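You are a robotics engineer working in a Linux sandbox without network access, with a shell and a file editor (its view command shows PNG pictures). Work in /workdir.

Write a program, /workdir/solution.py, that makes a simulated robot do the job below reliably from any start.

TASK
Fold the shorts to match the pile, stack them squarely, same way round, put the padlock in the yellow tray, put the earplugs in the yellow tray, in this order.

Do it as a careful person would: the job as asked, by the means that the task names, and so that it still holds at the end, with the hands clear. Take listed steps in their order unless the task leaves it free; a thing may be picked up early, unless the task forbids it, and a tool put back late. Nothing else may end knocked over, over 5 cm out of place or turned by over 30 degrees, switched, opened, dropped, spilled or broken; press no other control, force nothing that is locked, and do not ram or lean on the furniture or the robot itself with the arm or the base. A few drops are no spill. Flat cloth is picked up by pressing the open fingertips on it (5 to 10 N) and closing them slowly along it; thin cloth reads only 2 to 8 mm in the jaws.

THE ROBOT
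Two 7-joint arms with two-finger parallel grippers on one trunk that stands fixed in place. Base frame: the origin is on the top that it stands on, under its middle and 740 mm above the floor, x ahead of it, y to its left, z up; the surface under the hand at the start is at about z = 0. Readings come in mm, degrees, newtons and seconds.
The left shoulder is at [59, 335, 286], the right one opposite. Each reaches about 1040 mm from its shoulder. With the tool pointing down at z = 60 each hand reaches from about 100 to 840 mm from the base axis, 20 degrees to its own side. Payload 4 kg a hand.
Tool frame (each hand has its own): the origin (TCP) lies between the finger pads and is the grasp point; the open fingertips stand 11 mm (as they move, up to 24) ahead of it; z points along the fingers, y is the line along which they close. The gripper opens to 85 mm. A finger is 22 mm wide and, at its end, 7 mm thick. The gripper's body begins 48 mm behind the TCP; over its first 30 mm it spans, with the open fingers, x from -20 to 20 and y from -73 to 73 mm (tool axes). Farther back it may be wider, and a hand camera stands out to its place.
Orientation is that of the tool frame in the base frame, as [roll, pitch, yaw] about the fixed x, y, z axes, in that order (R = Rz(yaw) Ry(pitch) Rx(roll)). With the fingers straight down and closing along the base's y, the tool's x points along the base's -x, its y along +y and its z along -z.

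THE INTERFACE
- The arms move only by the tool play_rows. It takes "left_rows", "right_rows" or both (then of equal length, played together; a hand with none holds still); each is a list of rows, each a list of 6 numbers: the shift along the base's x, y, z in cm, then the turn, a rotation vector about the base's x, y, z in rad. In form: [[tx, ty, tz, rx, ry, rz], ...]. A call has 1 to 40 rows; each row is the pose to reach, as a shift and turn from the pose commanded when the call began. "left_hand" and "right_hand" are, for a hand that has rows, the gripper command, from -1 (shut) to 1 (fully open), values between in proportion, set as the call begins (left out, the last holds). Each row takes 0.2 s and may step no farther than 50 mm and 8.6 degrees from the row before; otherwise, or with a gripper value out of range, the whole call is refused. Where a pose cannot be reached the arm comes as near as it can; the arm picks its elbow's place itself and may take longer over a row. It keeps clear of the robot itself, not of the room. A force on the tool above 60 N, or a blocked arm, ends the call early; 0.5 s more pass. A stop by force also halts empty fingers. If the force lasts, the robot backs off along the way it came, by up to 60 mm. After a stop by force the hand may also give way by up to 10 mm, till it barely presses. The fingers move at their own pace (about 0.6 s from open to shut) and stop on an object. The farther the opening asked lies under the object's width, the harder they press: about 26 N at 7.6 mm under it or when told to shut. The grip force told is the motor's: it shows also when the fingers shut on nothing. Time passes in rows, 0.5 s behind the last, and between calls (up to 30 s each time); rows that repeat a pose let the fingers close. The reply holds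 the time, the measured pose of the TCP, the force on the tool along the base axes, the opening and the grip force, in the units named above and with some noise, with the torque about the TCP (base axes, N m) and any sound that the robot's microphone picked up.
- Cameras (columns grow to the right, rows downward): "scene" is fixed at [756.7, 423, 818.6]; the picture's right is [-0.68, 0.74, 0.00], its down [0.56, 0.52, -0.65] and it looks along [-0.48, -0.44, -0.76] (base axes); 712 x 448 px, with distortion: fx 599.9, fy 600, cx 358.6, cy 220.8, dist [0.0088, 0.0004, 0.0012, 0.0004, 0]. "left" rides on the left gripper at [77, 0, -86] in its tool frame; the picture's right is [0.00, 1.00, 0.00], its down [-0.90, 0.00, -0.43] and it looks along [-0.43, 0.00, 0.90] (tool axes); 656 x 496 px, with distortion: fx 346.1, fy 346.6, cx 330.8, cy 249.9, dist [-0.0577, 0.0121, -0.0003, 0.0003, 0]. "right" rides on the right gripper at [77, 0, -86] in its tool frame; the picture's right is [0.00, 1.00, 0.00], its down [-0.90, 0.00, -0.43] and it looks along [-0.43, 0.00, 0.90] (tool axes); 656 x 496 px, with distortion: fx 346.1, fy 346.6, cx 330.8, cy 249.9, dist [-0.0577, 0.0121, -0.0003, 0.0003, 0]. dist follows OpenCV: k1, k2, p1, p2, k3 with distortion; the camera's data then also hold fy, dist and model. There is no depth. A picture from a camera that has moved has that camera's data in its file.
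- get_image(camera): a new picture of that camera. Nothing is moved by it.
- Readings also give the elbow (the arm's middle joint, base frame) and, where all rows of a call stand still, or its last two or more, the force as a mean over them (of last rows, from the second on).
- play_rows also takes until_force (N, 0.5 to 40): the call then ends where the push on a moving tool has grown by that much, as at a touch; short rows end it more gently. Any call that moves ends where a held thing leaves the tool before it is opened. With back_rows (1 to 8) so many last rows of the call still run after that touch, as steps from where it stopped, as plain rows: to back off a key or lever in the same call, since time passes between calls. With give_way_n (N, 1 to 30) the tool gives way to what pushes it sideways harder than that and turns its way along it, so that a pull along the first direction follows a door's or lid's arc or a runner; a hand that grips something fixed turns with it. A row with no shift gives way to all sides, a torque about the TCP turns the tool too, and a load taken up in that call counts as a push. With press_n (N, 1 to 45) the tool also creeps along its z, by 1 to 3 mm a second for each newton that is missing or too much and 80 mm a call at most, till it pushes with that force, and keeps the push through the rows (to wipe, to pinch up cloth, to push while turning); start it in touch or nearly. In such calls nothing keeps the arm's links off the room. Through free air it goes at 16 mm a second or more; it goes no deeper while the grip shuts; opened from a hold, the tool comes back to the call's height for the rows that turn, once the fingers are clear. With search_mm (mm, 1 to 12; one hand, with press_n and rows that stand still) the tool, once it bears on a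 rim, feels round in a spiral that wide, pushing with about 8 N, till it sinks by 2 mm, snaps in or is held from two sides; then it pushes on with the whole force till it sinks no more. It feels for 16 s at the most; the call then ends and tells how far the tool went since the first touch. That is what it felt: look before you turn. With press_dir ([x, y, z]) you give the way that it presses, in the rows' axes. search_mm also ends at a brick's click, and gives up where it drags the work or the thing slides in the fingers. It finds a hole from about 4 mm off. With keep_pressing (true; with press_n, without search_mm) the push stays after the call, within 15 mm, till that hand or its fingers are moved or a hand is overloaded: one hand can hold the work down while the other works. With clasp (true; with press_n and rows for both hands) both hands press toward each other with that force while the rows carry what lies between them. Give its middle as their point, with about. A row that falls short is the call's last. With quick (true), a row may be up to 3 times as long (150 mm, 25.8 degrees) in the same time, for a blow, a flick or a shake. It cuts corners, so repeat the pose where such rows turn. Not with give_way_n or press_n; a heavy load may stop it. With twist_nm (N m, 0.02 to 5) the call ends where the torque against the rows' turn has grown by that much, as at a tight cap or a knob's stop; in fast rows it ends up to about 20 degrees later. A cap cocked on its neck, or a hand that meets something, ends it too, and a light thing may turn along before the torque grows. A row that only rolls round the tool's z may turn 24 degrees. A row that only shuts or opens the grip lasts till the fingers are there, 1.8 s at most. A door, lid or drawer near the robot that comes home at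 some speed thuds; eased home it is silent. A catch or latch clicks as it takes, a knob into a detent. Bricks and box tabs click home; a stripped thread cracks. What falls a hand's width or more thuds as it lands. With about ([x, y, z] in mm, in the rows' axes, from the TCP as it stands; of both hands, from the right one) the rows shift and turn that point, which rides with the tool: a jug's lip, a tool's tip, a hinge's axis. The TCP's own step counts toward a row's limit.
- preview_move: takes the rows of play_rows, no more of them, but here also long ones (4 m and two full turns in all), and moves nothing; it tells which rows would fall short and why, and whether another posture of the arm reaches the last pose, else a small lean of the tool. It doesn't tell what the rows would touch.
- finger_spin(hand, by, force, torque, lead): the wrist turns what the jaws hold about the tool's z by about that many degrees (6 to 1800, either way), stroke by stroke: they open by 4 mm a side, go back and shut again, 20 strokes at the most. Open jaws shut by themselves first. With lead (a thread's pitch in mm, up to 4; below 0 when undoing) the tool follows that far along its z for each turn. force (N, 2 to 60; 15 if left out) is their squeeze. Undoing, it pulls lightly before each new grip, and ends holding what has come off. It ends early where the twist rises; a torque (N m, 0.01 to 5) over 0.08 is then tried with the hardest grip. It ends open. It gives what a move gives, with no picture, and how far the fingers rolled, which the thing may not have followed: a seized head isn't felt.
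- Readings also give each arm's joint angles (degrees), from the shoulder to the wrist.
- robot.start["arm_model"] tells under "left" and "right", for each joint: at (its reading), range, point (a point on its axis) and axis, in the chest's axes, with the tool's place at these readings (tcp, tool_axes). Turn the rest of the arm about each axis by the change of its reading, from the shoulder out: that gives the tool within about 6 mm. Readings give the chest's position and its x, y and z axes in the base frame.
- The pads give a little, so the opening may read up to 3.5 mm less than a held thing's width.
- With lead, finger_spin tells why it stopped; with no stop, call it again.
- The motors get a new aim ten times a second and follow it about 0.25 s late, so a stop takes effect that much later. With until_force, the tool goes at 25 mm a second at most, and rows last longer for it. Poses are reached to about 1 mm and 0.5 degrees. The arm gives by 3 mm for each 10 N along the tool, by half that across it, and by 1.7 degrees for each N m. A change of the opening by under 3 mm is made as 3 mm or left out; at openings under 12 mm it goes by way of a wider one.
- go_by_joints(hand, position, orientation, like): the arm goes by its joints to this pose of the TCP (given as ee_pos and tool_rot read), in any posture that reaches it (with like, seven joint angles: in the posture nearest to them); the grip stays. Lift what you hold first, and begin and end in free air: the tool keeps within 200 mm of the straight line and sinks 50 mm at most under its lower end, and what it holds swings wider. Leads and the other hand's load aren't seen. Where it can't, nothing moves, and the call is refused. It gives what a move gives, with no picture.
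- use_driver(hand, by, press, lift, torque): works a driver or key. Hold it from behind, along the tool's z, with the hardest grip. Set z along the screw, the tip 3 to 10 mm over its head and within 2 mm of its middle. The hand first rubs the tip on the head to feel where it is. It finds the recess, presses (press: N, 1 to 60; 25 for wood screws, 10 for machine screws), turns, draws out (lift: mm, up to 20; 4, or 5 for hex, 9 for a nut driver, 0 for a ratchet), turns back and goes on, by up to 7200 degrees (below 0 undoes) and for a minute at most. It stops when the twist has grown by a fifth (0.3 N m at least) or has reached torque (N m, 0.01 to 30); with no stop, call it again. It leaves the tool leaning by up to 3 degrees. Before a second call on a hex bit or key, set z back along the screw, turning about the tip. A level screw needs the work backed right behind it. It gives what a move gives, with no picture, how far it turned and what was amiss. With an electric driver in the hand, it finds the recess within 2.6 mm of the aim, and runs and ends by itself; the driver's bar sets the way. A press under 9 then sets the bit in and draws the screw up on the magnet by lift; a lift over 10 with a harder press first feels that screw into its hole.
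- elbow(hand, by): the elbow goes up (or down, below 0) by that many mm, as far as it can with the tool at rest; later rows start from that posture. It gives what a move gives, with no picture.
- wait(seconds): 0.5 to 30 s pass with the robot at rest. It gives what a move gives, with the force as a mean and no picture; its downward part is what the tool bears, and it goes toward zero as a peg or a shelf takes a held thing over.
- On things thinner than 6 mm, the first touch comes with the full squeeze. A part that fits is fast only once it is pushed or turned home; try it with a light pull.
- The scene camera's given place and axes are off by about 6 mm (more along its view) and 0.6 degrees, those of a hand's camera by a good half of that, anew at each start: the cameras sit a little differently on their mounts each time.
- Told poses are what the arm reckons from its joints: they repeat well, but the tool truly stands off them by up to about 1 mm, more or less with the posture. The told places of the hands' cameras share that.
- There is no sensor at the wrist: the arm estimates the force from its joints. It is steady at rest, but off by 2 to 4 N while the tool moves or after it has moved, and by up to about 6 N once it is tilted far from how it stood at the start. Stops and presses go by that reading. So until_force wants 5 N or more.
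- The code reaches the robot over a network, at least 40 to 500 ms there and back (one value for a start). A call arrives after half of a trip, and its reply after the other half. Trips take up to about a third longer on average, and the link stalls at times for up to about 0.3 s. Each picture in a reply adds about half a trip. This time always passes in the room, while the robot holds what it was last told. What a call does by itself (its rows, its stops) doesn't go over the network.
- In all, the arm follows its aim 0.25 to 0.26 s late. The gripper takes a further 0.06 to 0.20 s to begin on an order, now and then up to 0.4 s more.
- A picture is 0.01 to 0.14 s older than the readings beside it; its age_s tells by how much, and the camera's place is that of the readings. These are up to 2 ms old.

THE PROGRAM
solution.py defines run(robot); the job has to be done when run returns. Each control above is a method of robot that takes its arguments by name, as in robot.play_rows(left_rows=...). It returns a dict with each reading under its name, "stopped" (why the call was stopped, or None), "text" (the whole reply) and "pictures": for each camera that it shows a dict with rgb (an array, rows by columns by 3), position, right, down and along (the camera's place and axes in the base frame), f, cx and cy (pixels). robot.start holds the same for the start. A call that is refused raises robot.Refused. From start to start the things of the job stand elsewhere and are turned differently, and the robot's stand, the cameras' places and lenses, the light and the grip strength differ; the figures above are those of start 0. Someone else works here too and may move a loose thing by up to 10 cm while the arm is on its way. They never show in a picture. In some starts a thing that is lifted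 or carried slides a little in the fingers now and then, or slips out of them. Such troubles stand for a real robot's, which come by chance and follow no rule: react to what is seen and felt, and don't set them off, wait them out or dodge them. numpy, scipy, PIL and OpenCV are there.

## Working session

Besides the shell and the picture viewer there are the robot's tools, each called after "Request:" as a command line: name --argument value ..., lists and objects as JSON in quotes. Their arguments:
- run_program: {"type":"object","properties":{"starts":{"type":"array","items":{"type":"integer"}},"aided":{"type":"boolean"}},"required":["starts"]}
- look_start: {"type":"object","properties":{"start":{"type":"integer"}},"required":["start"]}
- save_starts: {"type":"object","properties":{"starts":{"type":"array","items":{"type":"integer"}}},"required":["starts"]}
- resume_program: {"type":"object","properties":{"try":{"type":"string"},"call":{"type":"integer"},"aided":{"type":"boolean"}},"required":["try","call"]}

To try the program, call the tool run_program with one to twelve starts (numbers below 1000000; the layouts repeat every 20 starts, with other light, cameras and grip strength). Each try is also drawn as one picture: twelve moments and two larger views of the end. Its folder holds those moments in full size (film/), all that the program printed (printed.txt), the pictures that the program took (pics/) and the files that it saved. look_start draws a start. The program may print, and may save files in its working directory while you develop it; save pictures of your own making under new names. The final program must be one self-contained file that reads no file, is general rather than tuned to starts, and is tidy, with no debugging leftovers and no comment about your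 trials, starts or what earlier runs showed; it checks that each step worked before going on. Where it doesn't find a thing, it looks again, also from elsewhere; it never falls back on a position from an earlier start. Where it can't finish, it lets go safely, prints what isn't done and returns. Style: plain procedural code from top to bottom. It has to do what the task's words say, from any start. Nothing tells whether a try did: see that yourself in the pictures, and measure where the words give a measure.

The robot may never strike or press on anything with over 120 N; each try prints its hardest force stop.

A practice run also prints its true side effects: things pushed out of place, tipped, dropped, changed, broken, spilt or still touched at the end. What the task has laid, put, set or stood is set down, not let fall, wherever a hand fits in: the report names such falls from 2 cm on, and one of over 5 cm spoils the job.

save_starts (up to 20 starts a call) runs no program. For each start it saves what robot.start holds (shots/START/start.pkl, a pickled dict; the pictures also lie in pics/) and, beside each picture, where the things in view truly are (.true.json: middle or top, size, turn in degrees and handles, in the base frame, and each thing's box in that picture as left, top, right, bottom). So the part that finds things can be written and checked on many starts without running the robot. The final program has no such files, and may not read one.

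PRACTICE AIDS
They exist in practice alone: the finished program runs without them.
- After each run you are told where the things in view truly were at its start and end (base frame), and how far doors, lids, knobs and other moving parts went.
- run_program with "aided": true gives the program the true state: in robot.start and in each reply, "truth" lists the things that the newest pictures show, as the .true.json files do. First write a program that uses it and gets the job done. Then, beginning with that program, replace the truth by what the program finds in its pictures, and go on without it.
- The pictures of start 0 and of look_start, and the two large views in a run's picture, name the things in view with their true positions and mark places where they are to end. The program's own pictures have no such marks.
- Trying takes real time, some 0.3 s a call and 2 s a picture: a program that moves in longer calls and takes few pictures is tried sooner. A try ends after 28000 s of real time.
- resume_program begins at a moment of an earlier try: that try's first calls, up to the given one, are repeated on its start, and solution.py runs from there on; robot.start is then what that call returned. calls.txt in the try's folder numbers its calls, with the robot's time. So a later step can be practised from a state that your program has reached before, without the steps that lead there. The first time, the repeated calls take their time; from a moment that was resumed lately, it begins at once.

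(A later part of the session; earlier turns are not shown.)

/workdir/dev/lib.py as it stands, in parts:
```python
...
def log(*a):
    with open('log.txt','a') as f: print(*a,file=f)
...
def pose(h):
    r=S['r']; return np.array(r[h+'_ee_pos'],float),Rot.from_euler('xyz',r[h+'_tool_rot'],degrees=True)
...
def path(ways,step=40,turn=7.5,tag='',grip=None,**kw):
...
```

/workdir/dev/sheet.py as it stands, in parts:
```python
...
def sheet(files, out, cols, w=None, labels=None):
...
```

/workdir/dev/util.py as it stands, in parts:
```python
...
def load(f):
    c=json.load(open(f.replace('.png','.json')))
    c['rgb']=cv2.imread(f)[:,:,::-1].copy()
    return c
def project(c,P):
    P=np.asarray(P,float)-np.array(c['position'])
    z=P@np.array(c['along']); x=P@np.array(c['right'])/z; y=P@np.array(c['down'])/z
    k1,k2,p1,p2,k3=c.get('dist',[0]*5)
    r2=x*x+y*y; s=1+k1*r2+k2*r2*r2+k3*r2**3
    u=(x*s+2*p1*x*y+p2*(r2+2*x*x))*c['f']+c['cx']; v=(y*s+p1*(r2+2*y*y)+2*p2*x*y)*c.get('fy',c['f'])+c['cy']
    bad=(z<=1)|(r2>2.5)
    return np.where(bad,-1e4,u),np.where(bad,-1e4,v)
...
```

```bash
cd /workdir; cat > dev/lg.sh <<'E'
#!/bin/bash
# usage: lg.sh runprefix pattern
for d in /workdir/runs/$1*; do echo == $(basename $d) $(grep -h VAR $d/log.txt); grep -hE "$2" $d/log.txt | sed -E 's/ j\[[^]]*\] e\[[^]]*\]//g; s/ F\[[^]]*\]//g; s/\(1 is at the shoulder\)//; s/approached as far as the arm can//; s/; the commanded pose.*//' | cut -c1-${3:-230}; done
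E
chmod +x dev/lg.sh; dev/lg.sh 010 "close.* l|LIFT|^drag|stopped|reach|lean|real"
```

```text
== 010_start12 VAR 85 8
#6 t12.9 closes1 l [592.8,0.7,3.2] [180,0,6] o2.4 g40.9 | r [153.5,123.0,3.7] [180,0,7] o4.4 g40.3
#24 t47.0 closes2 r [409.4,337.0,7.7] [270,0,11] o7.6 g32.0 | l [411.7,544.9,6.1] [270,0,0] o9.2 g40.2
drag 175
#27 t51.7 LIFT l [327.4,547.3,295.2] [270,0,0] o8.8 g38.5 | r [329.1,334.1,290.5] [270,4,18] o6.0 g24.2
#50 t86.8  l [536.2,883.7,105.3] [273,1,2] o30.0 g0.0 left hand out of reach, : row 8 (row 8: joint 4 at its end ; short by 7.0 mm and 0.0 degrees)
real 701.7789359092712
== 010_start14 VAR 70 5
#6 t11.6 closes1 l [591.3,1.0,2.2] [180,1,6] o2.4 g31.2 | r [152.6,121.5,3.4] [180,0,7] o2.7 g32.1
#24 t41.0 closes2 r [409.3,334.2,7.2] [270,0,10] o7.1 g18.1 | l [409.8,545.1,5.7] [270,0,0] o9.2 g30.2
drag 185
#27 t44.6 LIFT l [329.6,545.9,298.1] [270,0,0] o8.8 g29.1 | r [330.0,332.2,293.6] [270,4,18] o6.5 g16.1
#50 t71.3  l [537.5,888.6,93.9] [277,1,2] o29.9 g0.0 left hand out of reach, : row 7 (row 7: joint 4 at its end ; short by 7.0 mm and 0.0 degrees)
real 588.3086674213409
== 010_start19 VAR 55 8
#6 t13.8 closes1 l [592.7,1.0,3.6] [180,0,6] o2.4 g29.6 | r [153.9,121.5,4.3] [180,0,6] o3.1 g30.1
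#24 t49.9 closes2 r [410.3,335.5,7.8] [270,0,11] o3.1 g30.4 | l [412.1,545.7,6.5] [270,0,0] o10.8 g26.5
drag 195
#27 t55.0 LIFT l [327.9,546.5,294.8] [270,0,0] o10.1 g24.2 | r [330.6,333.0,294.4] [270,3,17] o3.1 g29.5
#50 t94.2  l [536.1,905.4,106.4] [275,3,4] o30.1 g0.0 left hand out of reach, : row 8 (row 8: joint 4 at its end ; short by 7.0 mm and 0.0 degrees)
real 701.6630930900574
== 010_start3 VAR 70 8
#6 t12.4 closes1 l [591.1,-100.9,2.6] [180,0,6] o2.2 g20.0 | r [152.5,22.2,3.7] [180,0,7] o3.7 g19.8
#24 t43.2 closes2 r [409.1,236.1,5.8] [270,0,1] o11.5 g19.9 | l [411.9,445.3,5.6] [270,1,0] o11.8 g18.9
drag 80
#27 t47.2 LIFT l [326.6,446.7,296.3] [270,0,0] o11.5 g17.2 | r [329.1,232.7,292.0] [270,1,3] o10.0 g17.5
real 593.2947654724121
== 010_start7 VAR 70 8
#6 t12.2 closes1 l [591.8,1.2,2.2] [180,0,6] o2.5 g20.0 | r [153.4,120.6,3.4] [180,0,7] o3.2 g20.3
#24 t46.2 closes2 r [408.6,336.2,5.8] [270,0,11] o11.6 g19.8 | l [411.2,545.7,5.7] [270,0,0] o10.1 g19.1
drag 225
#27 t50.7 LIFT l [326.3,547.2,296.4] [270,0,0] o9.7 g17.6 | r [330.3,332.9,291.0] [270,3,17] o8.0 g15.1
#50 t84.0  l [457.5,954.9,106.8] [287,2,3] o29.6 g0.0 left hand out of reach, : row 8 (row 8: joint 4 at its end ; short by 8.0 mm and 0.0 degrees)
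real 654.0545682907104
== 010_start8 VAR 70 14
#3 t9.6 press l [590.3,-198.4,4.1] [180,18,6] o56.2 g0.1 | r [153.1,-79.9,8.3] [180,0,6] o56.2 g0.1 right hand out of reach, : row 1 (row 1: joint 4 at its end ; short by 0.0 mm and 0.0 degrees)
#6 t15.6 closes1 l [591.8,-197.8,5.8] [180,18,6] o2.7 g10.0 | r [153.3,-80.0,8.3] [180,0,5] o6.8 g40.7 right hand out of reach, : row 1 (row 1: joint 4 at its end ; short by 0.0 mm and 0.0 degrees)
#24 t46.0 closes2 r [412.0,137.1,6.4] [270,0,1] o9.1 g35.6 | l [413.2,344.9,6.1] [270,0,0] o10.3 g40.3
drag 25
#27 t49.9 LIFT l [329.2,347.7,294.3] [270,0,0] o8.7 g35.7 | r [329.7,132.6,289.8] [270,0,0] o7.2 g26.4
real 613.8540642261505
```

```bash
cd /workdir; ls; ls dev; cat dev/lib.py; cat dev/e4.py
```

```text
__pycache__
dev
pics
runs
shots
solution.py
start0
crops.py
e1.py
e2.py
e3.py
e4.py
kin.py
lg.sh
lib.py
lib_old.py
mk.sh
pads.txt
s.jpg
s1.png
sheet.py
util.py
import numpy as np, time
from scipy.spatial.transform import Rotation as Rot
DOWN=Rot.from_euler('xyz',[180,0,180],degrees=True)
S={}; H=['left','right']; DN=[0,0,-1]; TIP=23
def log(*a):
    with open('log.txt','a') as f: print(*a,file=f)
def leanrot(ax,ay):
    return Rot.from_rotvec(np.radians([ay,-ax,0]))
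def P(x,y,z,yaw=180,ax=0,ay=0): return np.array([x,y,z,yaw,ax,ay],float)
def tcp(q):
    R=leanrot(q[4],q[5])*Rot.from_euler('z',q[3],degrees=True)*DOWN
    return q[:3]-TIP*R.apply([0,0,1]),R
def init(robot):
    S['robot']=robot; S['r']=robot.start; S['n']=0; S['t0']=time.time(); open('log.txt','w').close()
def pose(h):
    r=S['r']; return np.array(r[h+'_ee_pos'],float),Rot.from_euler('xyz',r[h+'_tool_rot'],degrees=True)
def now(h):
    p,R=pose(h); d=R.apply([0,0,1]); s=np.hypot(d[0],d[1])
    ax,ay=d[:2]/max(s,1e-9)*np.degrees(np.arctan2(s,-d[2]))
    yaw=(leanrot(ax,ay).inv()*R*DOWN.inv()).as_euler('zyx',degrees=True)[0]
    return np.r_[p+TIP*d,yaw%360,ax,ay]
KNOWN=('t:','left_','right_','chest','left joints','right joints')
def note(r,tag,hands):
    S['r']=r; S['n']+=1
    s=' | '.join(f"{h[0]} {np.round(now(h)[:3],1).tolist()} {np.round(now(h)[3:]).astype(int).tolist()} F{r[h+'_force']} o{r[h+'_opening']} g{r[h+'_gripper_force']} j{[int(round(a)) for a in r[h+'_joint angles']]} e{[int(a) for a in r[h+'_elbow']]}" for h in hands).replace(', ',',')
    extra=[l for l in r['text'].split('\n') if not l.startswith(KNOWN)]
    log(f"#{S['n']} t{r['t']} {tag} {s}",*extra)
    return r
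def play(rows,tag='',grip=None,**kw):
    g={h+'_hand':float(np.clip(v/42.5-1,-1,1)) for h,v in (grip or {}).items()}
    return note(S['robot'].play_rows(**{h+'_rows':[[float(a) for a in row] for row in v] for h,v in rows.items()},**g,**kw),tag,list(rows))
def azim(h,q):
    p,R=tcp(q); w=p-310*R.apply([0,0,1])
    return np.degrees(np.arctan2(w[1]-(330 if h=='left' else -330),w[0]-60))
def path(ways,step=40,turn=7.5,tag='',grip=None,**kw):
    cur={h:now(h) for h in ways}; dense={h:[] for h in ways}
    ways={h:[np.array(q,float) for q in np.atleast_2d(v)] for h,v in ways.items()}
    for h in ways:
        q=ways[h][0]; d=(q[3]-cur[h][3]+180)%360-180
        if abs(d)>20:
            j=S['r'][h+'_joint angles'][6]*(-1 if h=='left' else 1)-(azim(h,q)-azim(h,cur[h]))
            d=min((d,d-360,d+360),key=lambda e:abs(j+e))
        cur[h][3]=q[3]-d
    for i in range(len(next(iter(ways.values())))):
        n=1
        for h in ways:
            d=ways[h][i]-cur[h]; a=np.linalg.norm(d[3:])*1.1
            n=max(n,int(np.ceil((np.linalg.norm(d[:3])+TIP*np.radians(np.linalg.norm(d[4:])))/step)),int(np.ceil(a/turn)))
        for h in ways:
            dense[h]+=[tcp(cur[h]+(ways[h][i]-cur[h])*k/n) for k in range(1,n+1)]; cur[h]=ways[h][i]
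    N=len(next(iter(dense.values())))
    for a in range(0,N,40):
        rows={}
        for h in ways:
            p0,R0=pose(h); rows[h]=[np.r_[(p-p0)/10,(R*R0.inv()).as_rotvec()] for p,R in dense[h][a:a+40]]
        r=play(rows,tag,grip,**kw)
        if r['stopped']: break
    return r
def go(h,q,grip=None,**kw): return path({h:q},grip=None if grip is None else {h:grip},**kw)
def still(hands,n=1,grip=None,tag='',**kw):
    if grip is not None and not isinstance(grip,dict): grip={h:grip for h in hands}
    return play({h:[[0.]*6]*n for h in hands},tag,grip,**kw)
def pic(*cams,tag=''):
    for c in cams:
        r=S['robot'].get_image(camera=c); S['n']+=1
        log(f"#{S['n']} pic {c} {tag}")
    return r
def truth(r=None,name='work shorts'):
    r=r or S['r']
    return [t for t in r.get('truth',[]) if name in t['name']]
def show(r=None,tag=''):
    for t in truth(r): log('   TRUTH',tag,*[str(np.round(t[k]).astype(int).tolist()).replace(' ','') for k in('centre','own_corners','top_z','neck') if k in t])
def elbow(h,by): return note(S['robot'].elbow(hand=h,by=by),'elbow',[h])
def layout():
    c=truth(name='padlock')[0]['centre'][:2]
    return int(np.argmin(np.linalg.norm(PADS-c,axis=1)))
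def done(): log('real',time.time()-S['t0'])
PADS=np.array( [[598, -195], [513, -129], [536, -213], [544, -240], [522, -288], [594, -205], [532, -194], [563, -235], [612, -283], [591, -268], [580, -224], [555, -269], [554, -108], [520, -165], [514, -76], [510, -99], [524, -200], [524, -198], [546, -60], [513, -200]] )
PILES={0:(441,783,0),1:(428,823,18),2:(421,806,2),3:(393,731,-21),4:(463,675,1),5:(471,753,2),6:(351,728,-12),7:(339,823,17),8:(387,636,-2),9:(376,732,-16),10:(452,695,0),11:(439,716,18),12:(387,784,3),13:(361,693,8),14:(397,779,7),15:(431,793,4),16:(391,809,8),17:(437,727,20),18:(383,833,12),19:(392,800,5)}
def span(h,q):
    p,R=tcp(q); return np.linalg.norm(p-310*R.apply([0,0,1])-[60,335 if h=='left' else -335,286])
def reach(h,q,toward=None,most=70,limit=705):
    q=np.array(q,float)
    if toward is None: toward=np.degrees(np.arctan2(q[1]-(335 if h=='left' else -335),q[0]-60))
    e=np.r_[0,0,0,0,np.cos(np.radians(toward)),np.sin(np.radians(toward))]
    for a in range(most+1):
        if span(h,q+a*e)<=limit: break
    return q+a*e
def D(x=0,y=0,z=0,yaw=0,ax=0,ay=0): return np.array([x,y,z,yaw,ax,ay],float)
def pinch(q,op,F,tag=''):
    hs=list(q); op=op if isinstance(op,dict) else {h:op for h in hs}
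    path({h:q[h]+D(z=9+op[h]/2*np.sin(np.radians(abs(q[h][5]))*(abs(q[h][3]-180)<45))-(op[h]-30)*.15) for h in hs},step=30,grip=op)
    still(hs,6,press_n=F,press_dir=DN,tag='press'); pic(*hs,tag=tag+'pressed')
    still(hs,2,grip=0,press_n=F,press_dir=DN,tag='close'+tag); pic(*hs,tag=tag+'closed')
def stage1(yc,op=56,out=7,lean=6,b=10):
    W={'left':315,'right':197}; X={'left':590,'right':152}
    q={h:reach(h,P(X[h],yc-W[h]-out+op/2,100,180,0,lean),0) for h in H}
    path(q,grip={h:op for h in H},step=48)
    q={h:reach(h,P(X[h],yc-W[h]-out+op/2,0,180,0,lean),0,limit=715) for h in H}
    pinch(q,op,8,'s1')
    q0={h:now(h) for h in H}
    q1={'left':P(X['left'],yc+W['left']-b,14,180,0,-25),'right':P(X['right'],yc+W['right']-b,14,180,-20,33*yc/295)}
    L={h:W[h]-b for h in H}
    def at(h,s):
        u=np.clip(s*L['left'],q0[h][1]-yc,L[h]); f=(u-(q0[h][1]-yc))/(L[h]-(q0[h][1]-yc))
        r=q0[h]+(q1[h]-q0[h])*f
        r[2]=10+4*f+(L[h]-abs(u))*.5+.5*np.sqrt(L[h]**2-u*u)*.9
        r[0]+=(15 if h=='right' else -5)*np.sin(np.pi*f)
        return r
    path({h:[at(h,s) for s in np.r_[np.linspace(-.92,.9,25),.95,.98,1]] for h in H},step=30,tag='ARC'); show(pic(*H,tag='laid'))
    still(H,1,grip=24)
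    path({h:[now(h)+D(y=30,z=2),now(h)+D(y=35,z=50,x=10)] for h in H},step=12,tag='wipe')
def run(robot):
    init(robot)
    yc=truth()[0]['centre'][1]; lay=layout()
    op,F={7:(70,8),12:(85,8),19:(55,8),8:(70,14),14:(70,5),3:(70,8)}[lay]
    log('VAR',op,F)
    stage1(yc)
    path({'right':P(330,yc-130,150,225,0,10),'left':P(450,yc+200,260,225,0,0)},grip={h:op for h in H})
    q={'right':reach('right',P(410,yc+38,100,270),90),'left':P(410,yc+250,100,270)}
    go('left',P(400,yc+200,330,270)); show(pic('left','scene',tag='half'))
    path(q)
    q={'right':reach('right',P(410,yc+38,0,270),90),'left':P(410,yc+250,0,270)}
    pinch(q,op,F,'s2')
    q0={h:now(h) for h in H}
    cx,cy,th=PILES[lay]; t=np.radians(th); U=np.array([np.cos(t),np.sin(t)]); V=np.array([-U[1],U[0]])
    fin={'right':np.array([cx,cy])+U*118+V*(38-158),'left':np.array([cx,cy])+U*118+V*(250-158)}
    dd=(U+V)/2**.5
    for dist in range(0,500,5):
        if span('right',reach('right',P(*(fin['right']-dd*dist),25,270+th),75,45))<=705: break
    log('drag',dist)
    def both(xy,z,yaw):
        t=np.radians(yaw); v=np.array([-np.sin(t),np.cos(t)])
        return {'right':reach('right',P(*xy,z,270+yaw),80),'left':reach('left',P(*(xy+v*212),z,270+yaw))}
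    def run_both(ws,**kw):
        ws=[both(*w) for w in ws]; path({h:[w[h] for w in ws] for h in H},**kw)
    a=q0['right'][:2]; e=fin['right']-dd*dist
    run_both([(a,60,0),(a+[-40,0],170,0),(a+[-80,0],300,0)],step=25,tag='LIFT'); show(pic(*H,'scene',tag='hang'))
    s=e-U*290
    if s[0]<190: s=s+U*(190-s[0])/U[0]
    run_both([(s,305,th)],step=25,tag='over'); still(H,3); show(pic('scene',tag='over'))
    n=np.linalg.norm(e-s)
    run_both([(s+U*(n-30)*f,305-(305-50)*f,th) for f in np.linspace(.1,1,10)]+[(e,46,th)],step=20,tag='LAY'); show(pic(*H,'scene',tag='lay'))
    go('right',now('right')+D(z=-26),step=10); still(['right'],1,grip=30)
    go('right',[now('right')+D(*(U*30),z=3),now('right')+D(U[0]*35,U[1]*35-20,60)],step=15)
    go('right',P(450,330,300,270,0,45),grip=85); show(pic('right',tag='predrag'))
    l=now('left')[:2]
    for f in (.5,1):
        go('left',reach('left',P(*(l+(fin['left']-l)*f),46,270+th)),step=12,tag='DRAG'); show(pic('left','right',tag='drag'))
    still(['left'],1,grip=30)
    go('left',[now('left')+D(*(U*35),z=3),now('left')+D(*(U*35),z=70)],step=15)
    go('left',reach('left',P(cx,cy-40,300,270+th,0,15)),grip=85); show(pic('left','right','scene',tag='end'))
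    done()
```

```bash
cd /workdir; cat dev/util.py dev/crops.py dev/sheet.py dev/mk.sh dev/lg.sh; ls runs; ls runs/010_start12 runs/010_start12/pics
```

```text
import json, cv2, numpy as np
def load(f):
    c=json.load(open(f.replace('.png','.json')))
    c['rgb']=cv2.imread(f)[:,:,::-1].copy()
    return c
def project(c,P):
    P=np.asarray(P,float)-np.array(c['position'])
    z=P@np.array(c['along']); x=P@np.array(c['right'])/z; y=P@np.array(c['down'])/z
    k1,k2,p1,p2,k3=c.get('dist',[0]*5)
    r2=x*x+y*y; s=1+k1*r2+k2*r2*r2+k3*r2**3
    u=(x*s+2*p1*x*y+p2*(r2+2*x*x))*c['f']+c['cx']; v=(y*s+p1*(r2+2*y*y)+2*p2*x*y)*c.get('fy',c['f'])+c['cy']
    bad=(z<=1)|(r2>2.5)
    return np.where(bad,-1e4,u),np.where(bad,-1e4,v)
def top(c,z,x0,x1,y0,y1,s=1,grid=True):
    X,Y=np.meshgrid(np.arange(x0,x1,1/s),np.arange(y0,y1,1/s),indexing='ij')
    u,v=project(c,np.dstack([X,Y,np.full_like(X,z)]))
    im=cv2.remap(c['rgb'],u.astype('f4'),v.astype('f4'),cv2.INTER_CUBIC)[:,:,::-1].copy()
    if grid:
        o=im.copy()
        for x in range(int(np.ceil(x0/50))*50,int(x1),50):
            cv2.line(o,(0,int((x-x0)*s)),(im.shape[1],int((x-x0)*s)),(0,255,255),1)
        for y in range(int(np.ceil(y0/50))*50,int(y1),50):
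            cv2.line(o,(int((y-y0)*s),0),(int((y-y0)*s),im.shape[0]),(0,255,255),1)
        im=cv2.addWeighted(im,.75,o,.25,0)
        for x in range(int(np.ceil(x0/50))*50,int(x1),50): cv2.putText(im,str(x),(0,int((x-x0)*s)+4),0,.4,(0,0,255),1)
        for y in range(int(np.ceil(y0/50))*50,int(y1),50): cv2.putText(im,str(y),(int((y-y0)*s)-12,im.shape[0]-4),0,.4,(0,0,255),1)
    return im
def ray(c,u,v):
    K=np.array([[c['f'],0,c['cx']],[0,c.get('fy',c['f']),c['cy']],[0,0,1.]])
    x,y=cv2.undistortPoints(np.array([[[u,v]]],float),K,np.array(c['dist'],float))[0,0]
    d=x*np.array(c['right'])+y*np.array(c['down'])+np.array(c['along'])
    return np.array(c['position']),d/np.linalg.norm(d)
def tri(*obs):
    A=np.zeros((3,3));b=np.zeros(3)
    for c,u,v in obs:
        o,d=ray(c,u,v);M=np.eye(3)-np.outer(d,d);A+=M;b+=M@o
    return np.linalg.solve(A,b)
import sys,glob,cv2,numpy as np
from sheet import sheet
def crop(f,s=1.2,x=200,y=190,w=260,h=200): 
    im=cv2.resize(cv2.imread(f)[y:y+h,x:x+w],None,fx=s,fy=s,interpolation=cv2.INTER_CUBIC)
    return (255*(im/255.)**.7).astype('u1')
def pics(d,cam=''): return [f for f in sorted(glob.glob(f'{d}/pics/*{cam}.png')) if '/000_' not in f]
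import sys, cv2, numpy as np
def sheet(files, out, cols, w=None, labels=None):
    ims=[]
    for i,f in enumerate(files):
        im=cv2.imread(f) if isinstance(f,str) else f.copy()
        if w: im=cv2.resize(im,(w,int(im.shape[0]*w/im.shape[1])),interpolation=cv2.INTER_AREA)
        lab = labels[i] if labels else (f if isinstance(f,str) else str(i))
        cv2.putText(im,lab[-40:],(4,14),0,0.45,(0,0,255),1)
        ims.append(im)
    H=max(i.shape[0] for i in ims); W=max(i.shape[1] for i in ims)
    rows=(len(ims)+cols-1)//cols
    S=np.zeros((rows*H,cols*W,3),np.uint8)
    for i,im in enumerate(ims):
        S[i//cols*H:i//cols*H+im.shape[0], i%cols*W:i%cols*W+im.shape[1]]=im
    cv2.imwrite(out,S)
if __name__=='__main__':
    sheet(sys.argv[4:], sys.argv[1], int(sys.argv[2]), int(sys.argv[3]))
#!/bin/bash
cat /workdir/dev/lib.py $@ > /workdir/solution.py; date +%T
#!/bin/bash
# usage: lg.sh runprefix pattern
for d in /workdir/runs/$1*; do echo == $(basename $d) $(grep -h VAR $d/log.txt); grep -hE "$2" $d/log.txt | sed -E 's/ j\[[^]]*\] e\[[^]]*\]//g; s/ F\[[^]]*\]//g; s/\(1 is at the shoulder\)//; s/approached as far as the arm can//; s/; the commanded pose.*//' | cut -c1-${3:-230}; done
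002_start8
003_start14
004_start0
004_start8
005_start1
005_start10
005_start2
005_start3
005_start4
005_start5
005_start6
005_start7
005_start9
006_start11
006_start12
006_start13
006_start14
006_start15
006_start16
006_start17
006_start18
006_start19
007_start8
008_start12
008_start19
008_start7
008_start8
009_start0
009_start1
009_start12
009_start14
009_start15
009_start16
009_start18
009_start19
009_start2
009_start3
009_start5
009_start7
010_start12
010_start14
010_start19
010_start3
010_start7
010_start8
runs/010_start12:
calls.txt
film
film.png
log.txt
pics
printed.txt
solution.py

runs/010_start12/pics:
000_left.json
000_left.png
000_right.json
000_right.png
000_scene.json
000_scene.png
005_left.json
005_left.png
006_right.json
006_right.png
009_left.json
009_left.png
010_right.json
010_right.png
014_left.json
014_left.png
015_right.json
015_right.png
022_left.json
022_left.png
023_scene.json
023_scene.png
028_right.json
028_right.png
029_left.json
029_left.png
031_right.json
031_right.png
032_left.json
032_left.png
035_left.json
035_left.png
036_right.json
036_right.png
037_scene.json
037_scene.png
041_scene.json
041_scene.png
044_left.json
044_left.png
045_right.json
045_right.png
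046_scene.json
046_scene.png
052_right.json
052_right.png
055_left.json
055_left.png
056_right.json
056_right.png
058_left.json
058_left.png
059_right.json
059_right.png
065_left.json
065_left.png
066_right.json
066_right.png
067_scene.json
067_scene.png
```

```bash
cd /workdir; fs=""; for s in 3 7 8 12 14 19; do fs="$fs $(ls runs/010_start$s/pics/*_left.png | tail -1)"; done; python3 dev/sheet.py dev/s.jpg 3 600 $fs
```

```text
(no output)
```

View /workdir/dev/s.jpg

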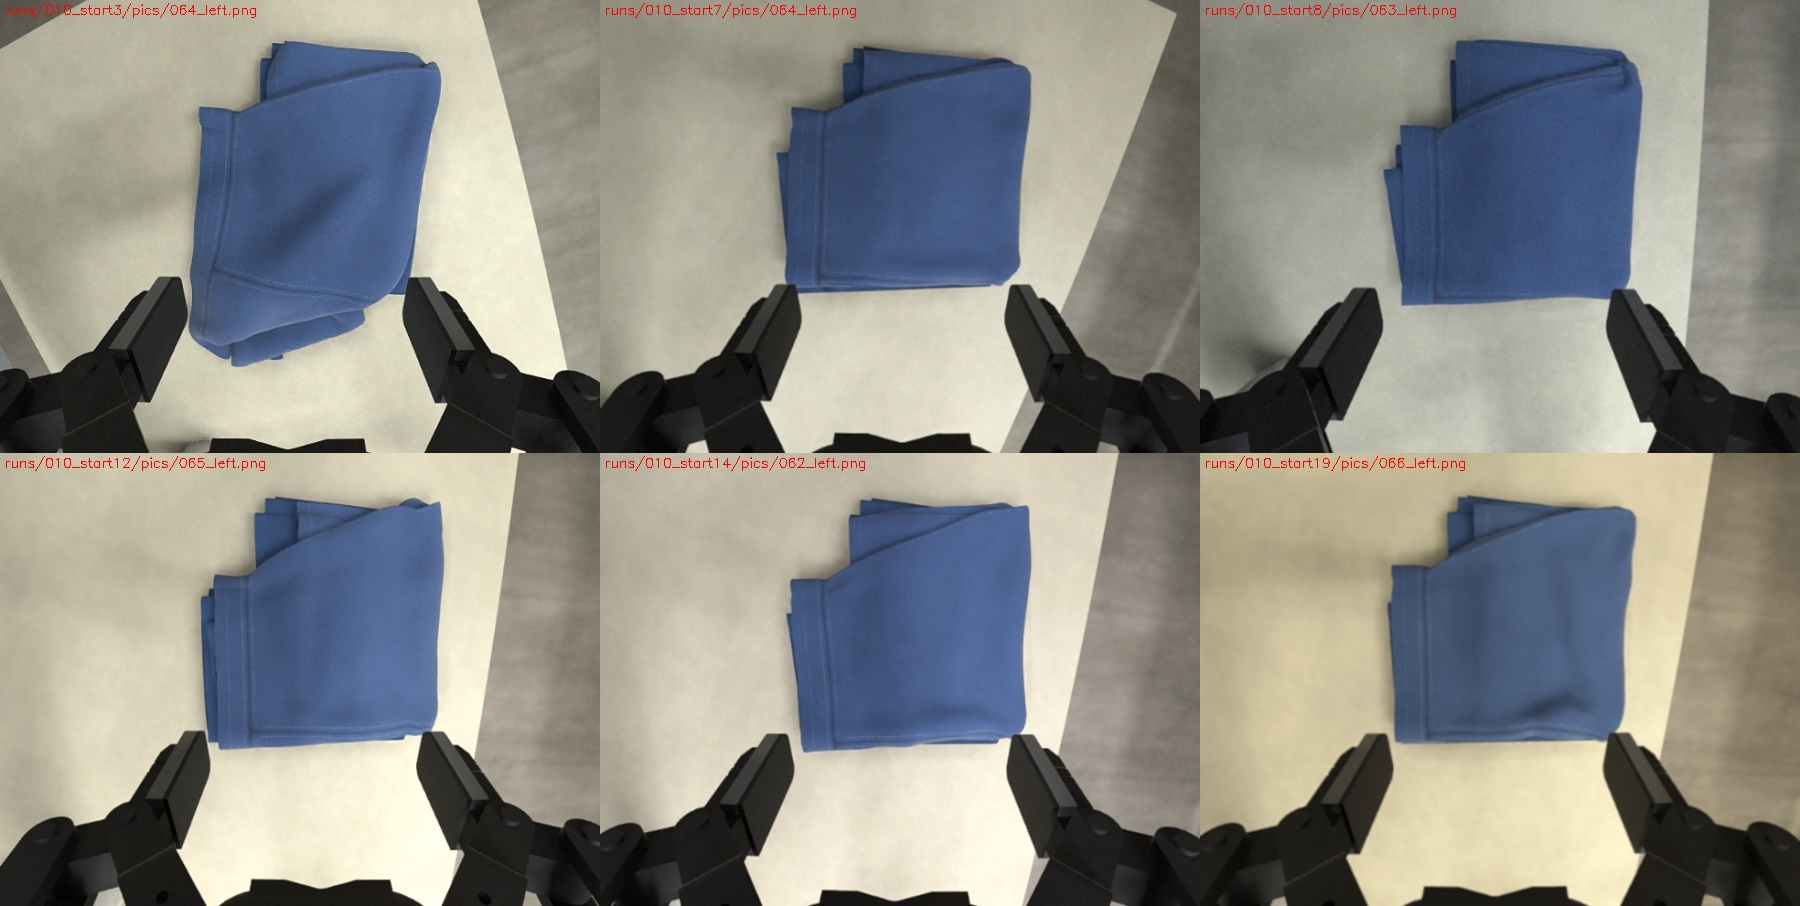

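View /workdir/runs/010_start12/film.png

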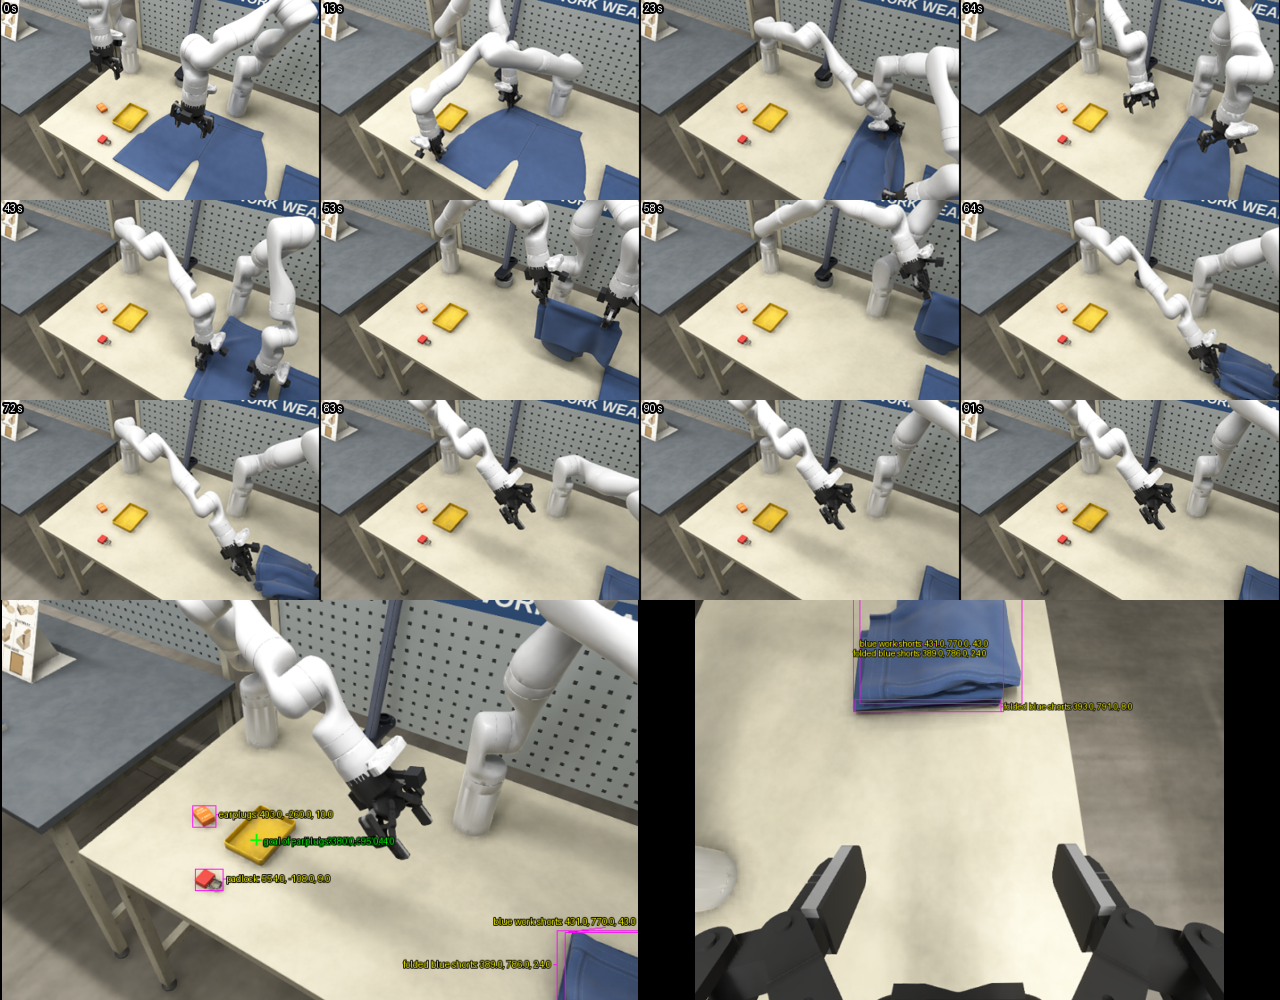

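```bash
cd /workdir; cat > dev/pv.py <<'E'
import sys,glob,cv2,numpy as np
sys.path.insert(0,'/workdir/dev')
from util import *; from sheet import sheet
PILES={0:(441,783,0),1:(428,823,18),2:(421,806,2),3:(393,731,-21),4:(463,675,1),5:(471,753,2),6:(351,728,-12),7:(339,823,17),8:(387,636,-2),9:(376,732,-16),10:(452,695,0),11:(439,716,18),12:(387,784,3),13:(361,693,8),14:(397,779,7),15:(431,793,4),16:(391,809,8),17:(437,727,20),18:(383,833,12),19:(392,800,5)}
def pileview(c,pile,z=42,s=1.3,R=(220,240),lines=True):
    cx,cy,th=pile; t=np.radians(th); U=np.array([np.cos(t),np.sin(t)]); V=np.array([-U[1],U[0]])
    vv,uu=np.meshgrid(np.arange(R[1],-R[1],-1/s),np.arange(-R[0],R[0],1/s),indexing='ij')
    Pp=np.dstack([cx+uu*U[0]+vv*V[0],cy+uu*U[1]+vv*V[1],np.full_like(uu,z)])
    u,v=project(c,Pp)
    im=cv2.remap(c['rgb'],u.astype('f4'),v.astype('f4'),cv2.INTER_CUBIC)[:,:,::-1].copy()
    im=(255*(im/255.)**.75).astype('u1')
    f=lambda u,v:(int(round((u+R[0])*s)),int(round((R[1]-v)*s)))
    if lines:
        cv2.rectangle(im,f(-139,158.5),f(139,-158.5),(0,255,0),1)
        cv2.rectangle(im,f(-139-15,158.5+15),f(139+15,-158.5-15),(0,0,255),1)
    return im
if __name__=='__main__':
    ims=[];lab=[]
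    for d in sorted(glob.glob(f'/workdir/runs/{sys.argv[1]}*')):
        s=int(d.split('start')[1]); f=sorted(glob.glob(d+'/pics/*_left.png'))[-1]
        ims.append(pileview(load(f),PILES[s%20])); lab.append(str(s))
    sheet(ims,'/workdir/dev/s.jpg',3,labels=lab)
E
python3 dev/pv.py 010; dev/lg.sh 010 'TRUTH|closes2|DRAG|drag [0-9]' 200 | head -120
```

```text
== 010_start12 VAR 85 8
   TRUTH  [365,439,6] [[610,601,18],[596,607,2],[121,478,3],[137,473,27]] 34 [125,321,23]
   TRUTH  [363,447,5] [[608,614,14],[597,607,2],[120,490,4],[134,522,18]] 27 [121,337,23]
#24 t47.0 closes2 r [409.4,337.0,7.7] [270,0,11] o7.6 g32.0 | l [411.7,544.9,6.1] [270,0,0] o9.2 g40.2
drag 175
   TRUTH  [329,449,199] [[365,604,133],[331,606,135],[329,488,28],[293,515,58]] 329 [272,364,49]
   TRUTH  [182,640,212] [[210,797,141],[177,796,143],[175,673,39],[140,695,71]] 339 [115,553,73]
   TRUTH  [330,647,39] [[275,802,34],[273,792,42],[211,680,1],[198,710,9]] 85 [201,523,21]
   TRUTH  [333,650,37] [[276,803,34],[274,793,42],[211,680,1],[197,710,9]] 85 [202,523,21]
#43 t77.6 DRAG l [440.0,816.9,45.8] [273,0,0] o8.8 g39.7
   TRUTH  [372,699,40] [[308,842,34],[310,838,41],[221,708,3],[214,752,19]] 80 [235,564,21]
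#46 t81.1 DRAG l [500.3,883.5,45.5] [273,1,1] o8.8 g39.5
   TRUTH  [428,769,45] [[369,914,34],[373,912,42],[264,782,34],[271,829,45]] 79 [283,643,54]
   TRUTH  [431,770,43] [[368,914,34],[372,913,41],[264,782,34],[276,834,45]] 68 [283,648,54]
== 010_start14 VAR 70 5
   TRUTH  [367,439,6] [[609,600,16],[603,608,2],[126,484,3],[140,472,30]] 35 [126,308,18]
   TRUTH  [366,444,6] [[610,606,10],[604,607,2],[126,490,3],[134,516,14]] 31 [125,322,22]
#24 t41.0 closes2 r [409.3,334.2,7.2] [270,0,10] o7.1 g18.1 | l [409.8,545.1,5.7] [270,0,0] o9.2 g30.2
drag 185
   TRUTH  [325,446,194] [[359,597,128],[326,596,115],[313,495,33],[282,509,53]] 326 [249,355,57]
   TRUTH  [176,609,204] [[202,762,136],[166,760,122],[162,655,40],[131,662,61]] 338 [127,499,64]
   TRUTH  [319,624,32] [[257,751,2],[237,761,1],[198,661,1],[180,678,10]] 76 [209,484,17]
   TRUTH  [321,626,29] [[258,751,2],[237,761,1],[198,661,1],[180,678,10]] 75 [209,484,17]
#43 t64.7 DRAG l [445.4,810.7,45.6] [277,0,0] o8.8 g30.6
   TRUTH  [368,689,35] [[278,807,33],[265,819,31],[211,704,2],[211,734,13]] 73 [242,540,17]
#46 t67.0 DRAG l [502.6,885.3,45.6] [277,1,1] o8.8 g29.9
   TRUTH  [422,764,42] [[336,885,33],[322,897,34],[255,780,34],[260,812,43]] 73 [289,620,55]
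   TRUTH  [423,765,41] [[336,886,33],[322,898,34],[255,781,34],[260,813,42]] 65 [289,621,56]
== 010_start19 VAR 55 8
   TRUTH  [367,439,6] [[608,600,18],[603,610,2],[127,484,4],[138,472,29]] 38 [127,305,16]
   TRUTH  [365,445,5] [[608,608,13],[603,608,2],[126,498,2],[132,515,19]] 27 [121,320,18]
#24 t49.9 closes2 r [410.3,335.5,7.8] [270,0,11] o3.1 g30.4 | l [412.1,545.7,6.5] [270,0,0] o10.8 g26.5
drag 195
   TRUTH  [329,446,182] [[375,605,119],[349,597,110],[327,489,12],[283,502,39]] 314 [260,336,40]
   TRUTH  [181,635,195] [[209,792,127],[183,789,121],[177,677,22],[139,679,50]] 328 [100,546,63]
   TRUTH  [314,646,30] [[262,794,33],[236,787,45],[172,678,2],[172,698,9]] 72 [182,502,16]
   TRUTH  [318,647,28] [[263,795,33],[237,787,44],[172,678,2],[172,698,10]] 70 [182,502,17]
#43 t83.1 DRAG l [438.0,825.4,45.8] [275,0,-1] o10.1 g24.3
   TRUTH  [359,707,36] [[294,848,33],[286,851,47],[203,737,1],[198,755,9]] 70 [219,560,15]
#46 t87.0 DRAG l [503.0,902.4,46.2] [275,3,3] o10.1 g24.2
   TRUTH  [421,785,43] [[359,927,33],[352,931,47],[256,815,33],[252,835,43]] 78 [274,641,53]
   TRUTH  [425,788,43] [[359,928,33],[354,934,46],[257,817,34],[263,851,45]] 74 [275,658,55]
== 010_start3 VAR 70 8
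   TRUTH  [369,338,6] [[609,501,15],[601,511,2],[124,382,2],[139,376,27]] 34 [128,215,21]
   TRUTH  [369,340,6] [[610,506,9],[601,511,1],[124,381,3],[138,406,23]] 28 [129,217,23]
#24 t43.2 closes2 r [409.1,236.1,5.8] [270,0,1] o11.5 g19.9 | l [411.9,445.3,5.6] [270,1,0] o11.8 g18.9
drag 80
   TRUTH  [330,308,171] [[362,497,118],[386,346,1],[299,323,6],[279,402,52]] 321 [283,218,44]
   TRUTH  [213,655,156] [[320,845,126],[257,485,3],[198,499,1],[213,789,59]] 329 [156,648,44]
   TRUTH  [296,626,35] [[374,826,35],[259,484,5],[197,500,2],[225,781,23]] 72 [157,626,27]
   TRUTH  [297,625,34] [[374,827,35],[258,484,5],[197,500,2],[224,779,21]] 70 [156,624,28]
#43 t71.7 DRAG l [500.0,758.3,46.6] [249,0,0] o11.5 g17.3
   TRUTH  [313,636,36] [[389,834,34],[259,484,4],[196,500,2],[247,808,38]] 70 [174,639,27]
#46 t73.7 DRAG l [535.5,774.1,45.5] [249,0,-1] o11.5 g17.6
   TRUTH  [334,650,37] [[410,856,33],[259,485,4],[181,505,2],[286,833,54]] 73 [201,671,31]
   TRUTH  [335,650,36] [[411,857,33],[259,485,4],[177,508,2],[296,837,55]] 71 [204,678,30]
== 010_start7 VAR 70 8
   TRUTH  [368,438,6] [[608,601,17],[603,610,3],[127,485,3],[138,472,29]] 36 [127,305,16]
   TRUTH  [366,445,6] [[609,604,10],[604,609,2],[128,499,2],[133,516,18]] 31 [122,322,19]
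#24 t46.2 closes2 r [408.6,336.2,5.8] [270,0,11] o11.6 g19.8 | l [411.2,545.7,5.7] [270,0,0] o10.1 g19.1
drag 225
   TRUTH  [327,445,194] [[372,593,128],[351,604,128],[315,495,26],[286,515,47]] 325 [272,332,37]
   TRUTH  [158,588,205] [[159,738,136],[137,749,136],[131,630,36],[104,640,57]] 341 [139,461,53]
   TRUTH  [283,626,30] [[219,746,1],[190,762,1],[166,645,1],[149,659,10]] 79 [202,472,14]
   TRUTH  [286,629,27] [[219,747,1],[190,762,1],[166,645,1],[149,660,11]] 77 [201,472,14]
#43 t74.4 DRAG l [371.8,844.4,46.0] [287,0,0] o9.7 g18.6
   TRUTH  [321,714,33] [[225,819,33],[206,839,31],[159,702,2],[153,732,12]] 75 [213,546,18]
#46 t77.9 DRAG l [425.1,946.1,45.7] [287,2,2] o9.7 g18.0
   TRUTH  [367,817,41] [[279,928,33],[261,950,33],[192,808,33],[195,842,43]] 76 [243,655,55]
   TRUTH  [370,820,41] [[279,929,34],[261,951,34],[192,809,34],[201,858,42]] 67 [241,669,57]
== 010_start8 VAR 70 14
   TRUTH  [370,237,6] [[608,397,9],[605,413,3],[129,287,5],[134,278,20]] 33 [130,97,11]
   TRUTH  [370,238,6] [[607,403,10],[606,413,2],[129,286,4],[132,291,16]] 30 [130,99,11]
#24 t46.0 closes2 r [412.0,137.1,6.4] [270,0,1] o9.1 g35.6 | l [413.2,344.9,6.1] [270,0,0] o10.3 g40.3
drag 25
   TRUTH  [332,242,189] [[369,406,132],[343,414,116],[337,280,22],[288,306,52]] 317 [305,116,39]
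   TRUTH  [192,610,202] [[230,768,138],[206,781,124],[179,639,35],[146,668,66]] 328 [135,496,61]
   TRUTH  [387,601,42] [[345,764,34],[325,778,40],[224,644,26],[235,664,49]] 76 [229,470,52]
   TRUTH  [396,600,41] [[347,765,34],[326,776,39],[230,634,31],[243,653,49]] 72 [247,457,46]
#43 t71.0 DRAG l [498.5,713.9,46.1] [268,0,0] o9.1 g37.3
   TRUTH  [400,603,41] [[349,766,34],[330,778,39],[233,637,32],[247,656,51]] 70 [250,461,52]
#46 t72.5 DRAG l [508.5,723.7,45.5] [268,0,0] o9.1 g37.0
   TRUTH  [410,613,41] [[359,775,34],[341,788,38],[243,647,34],[257,667,51]] 70 [259,473,58]
   TRUTH  [413,616,41] [[359,775,34],[341,789,37],[243,648,35],[272,687,50]] 63 [260,495,63]
```

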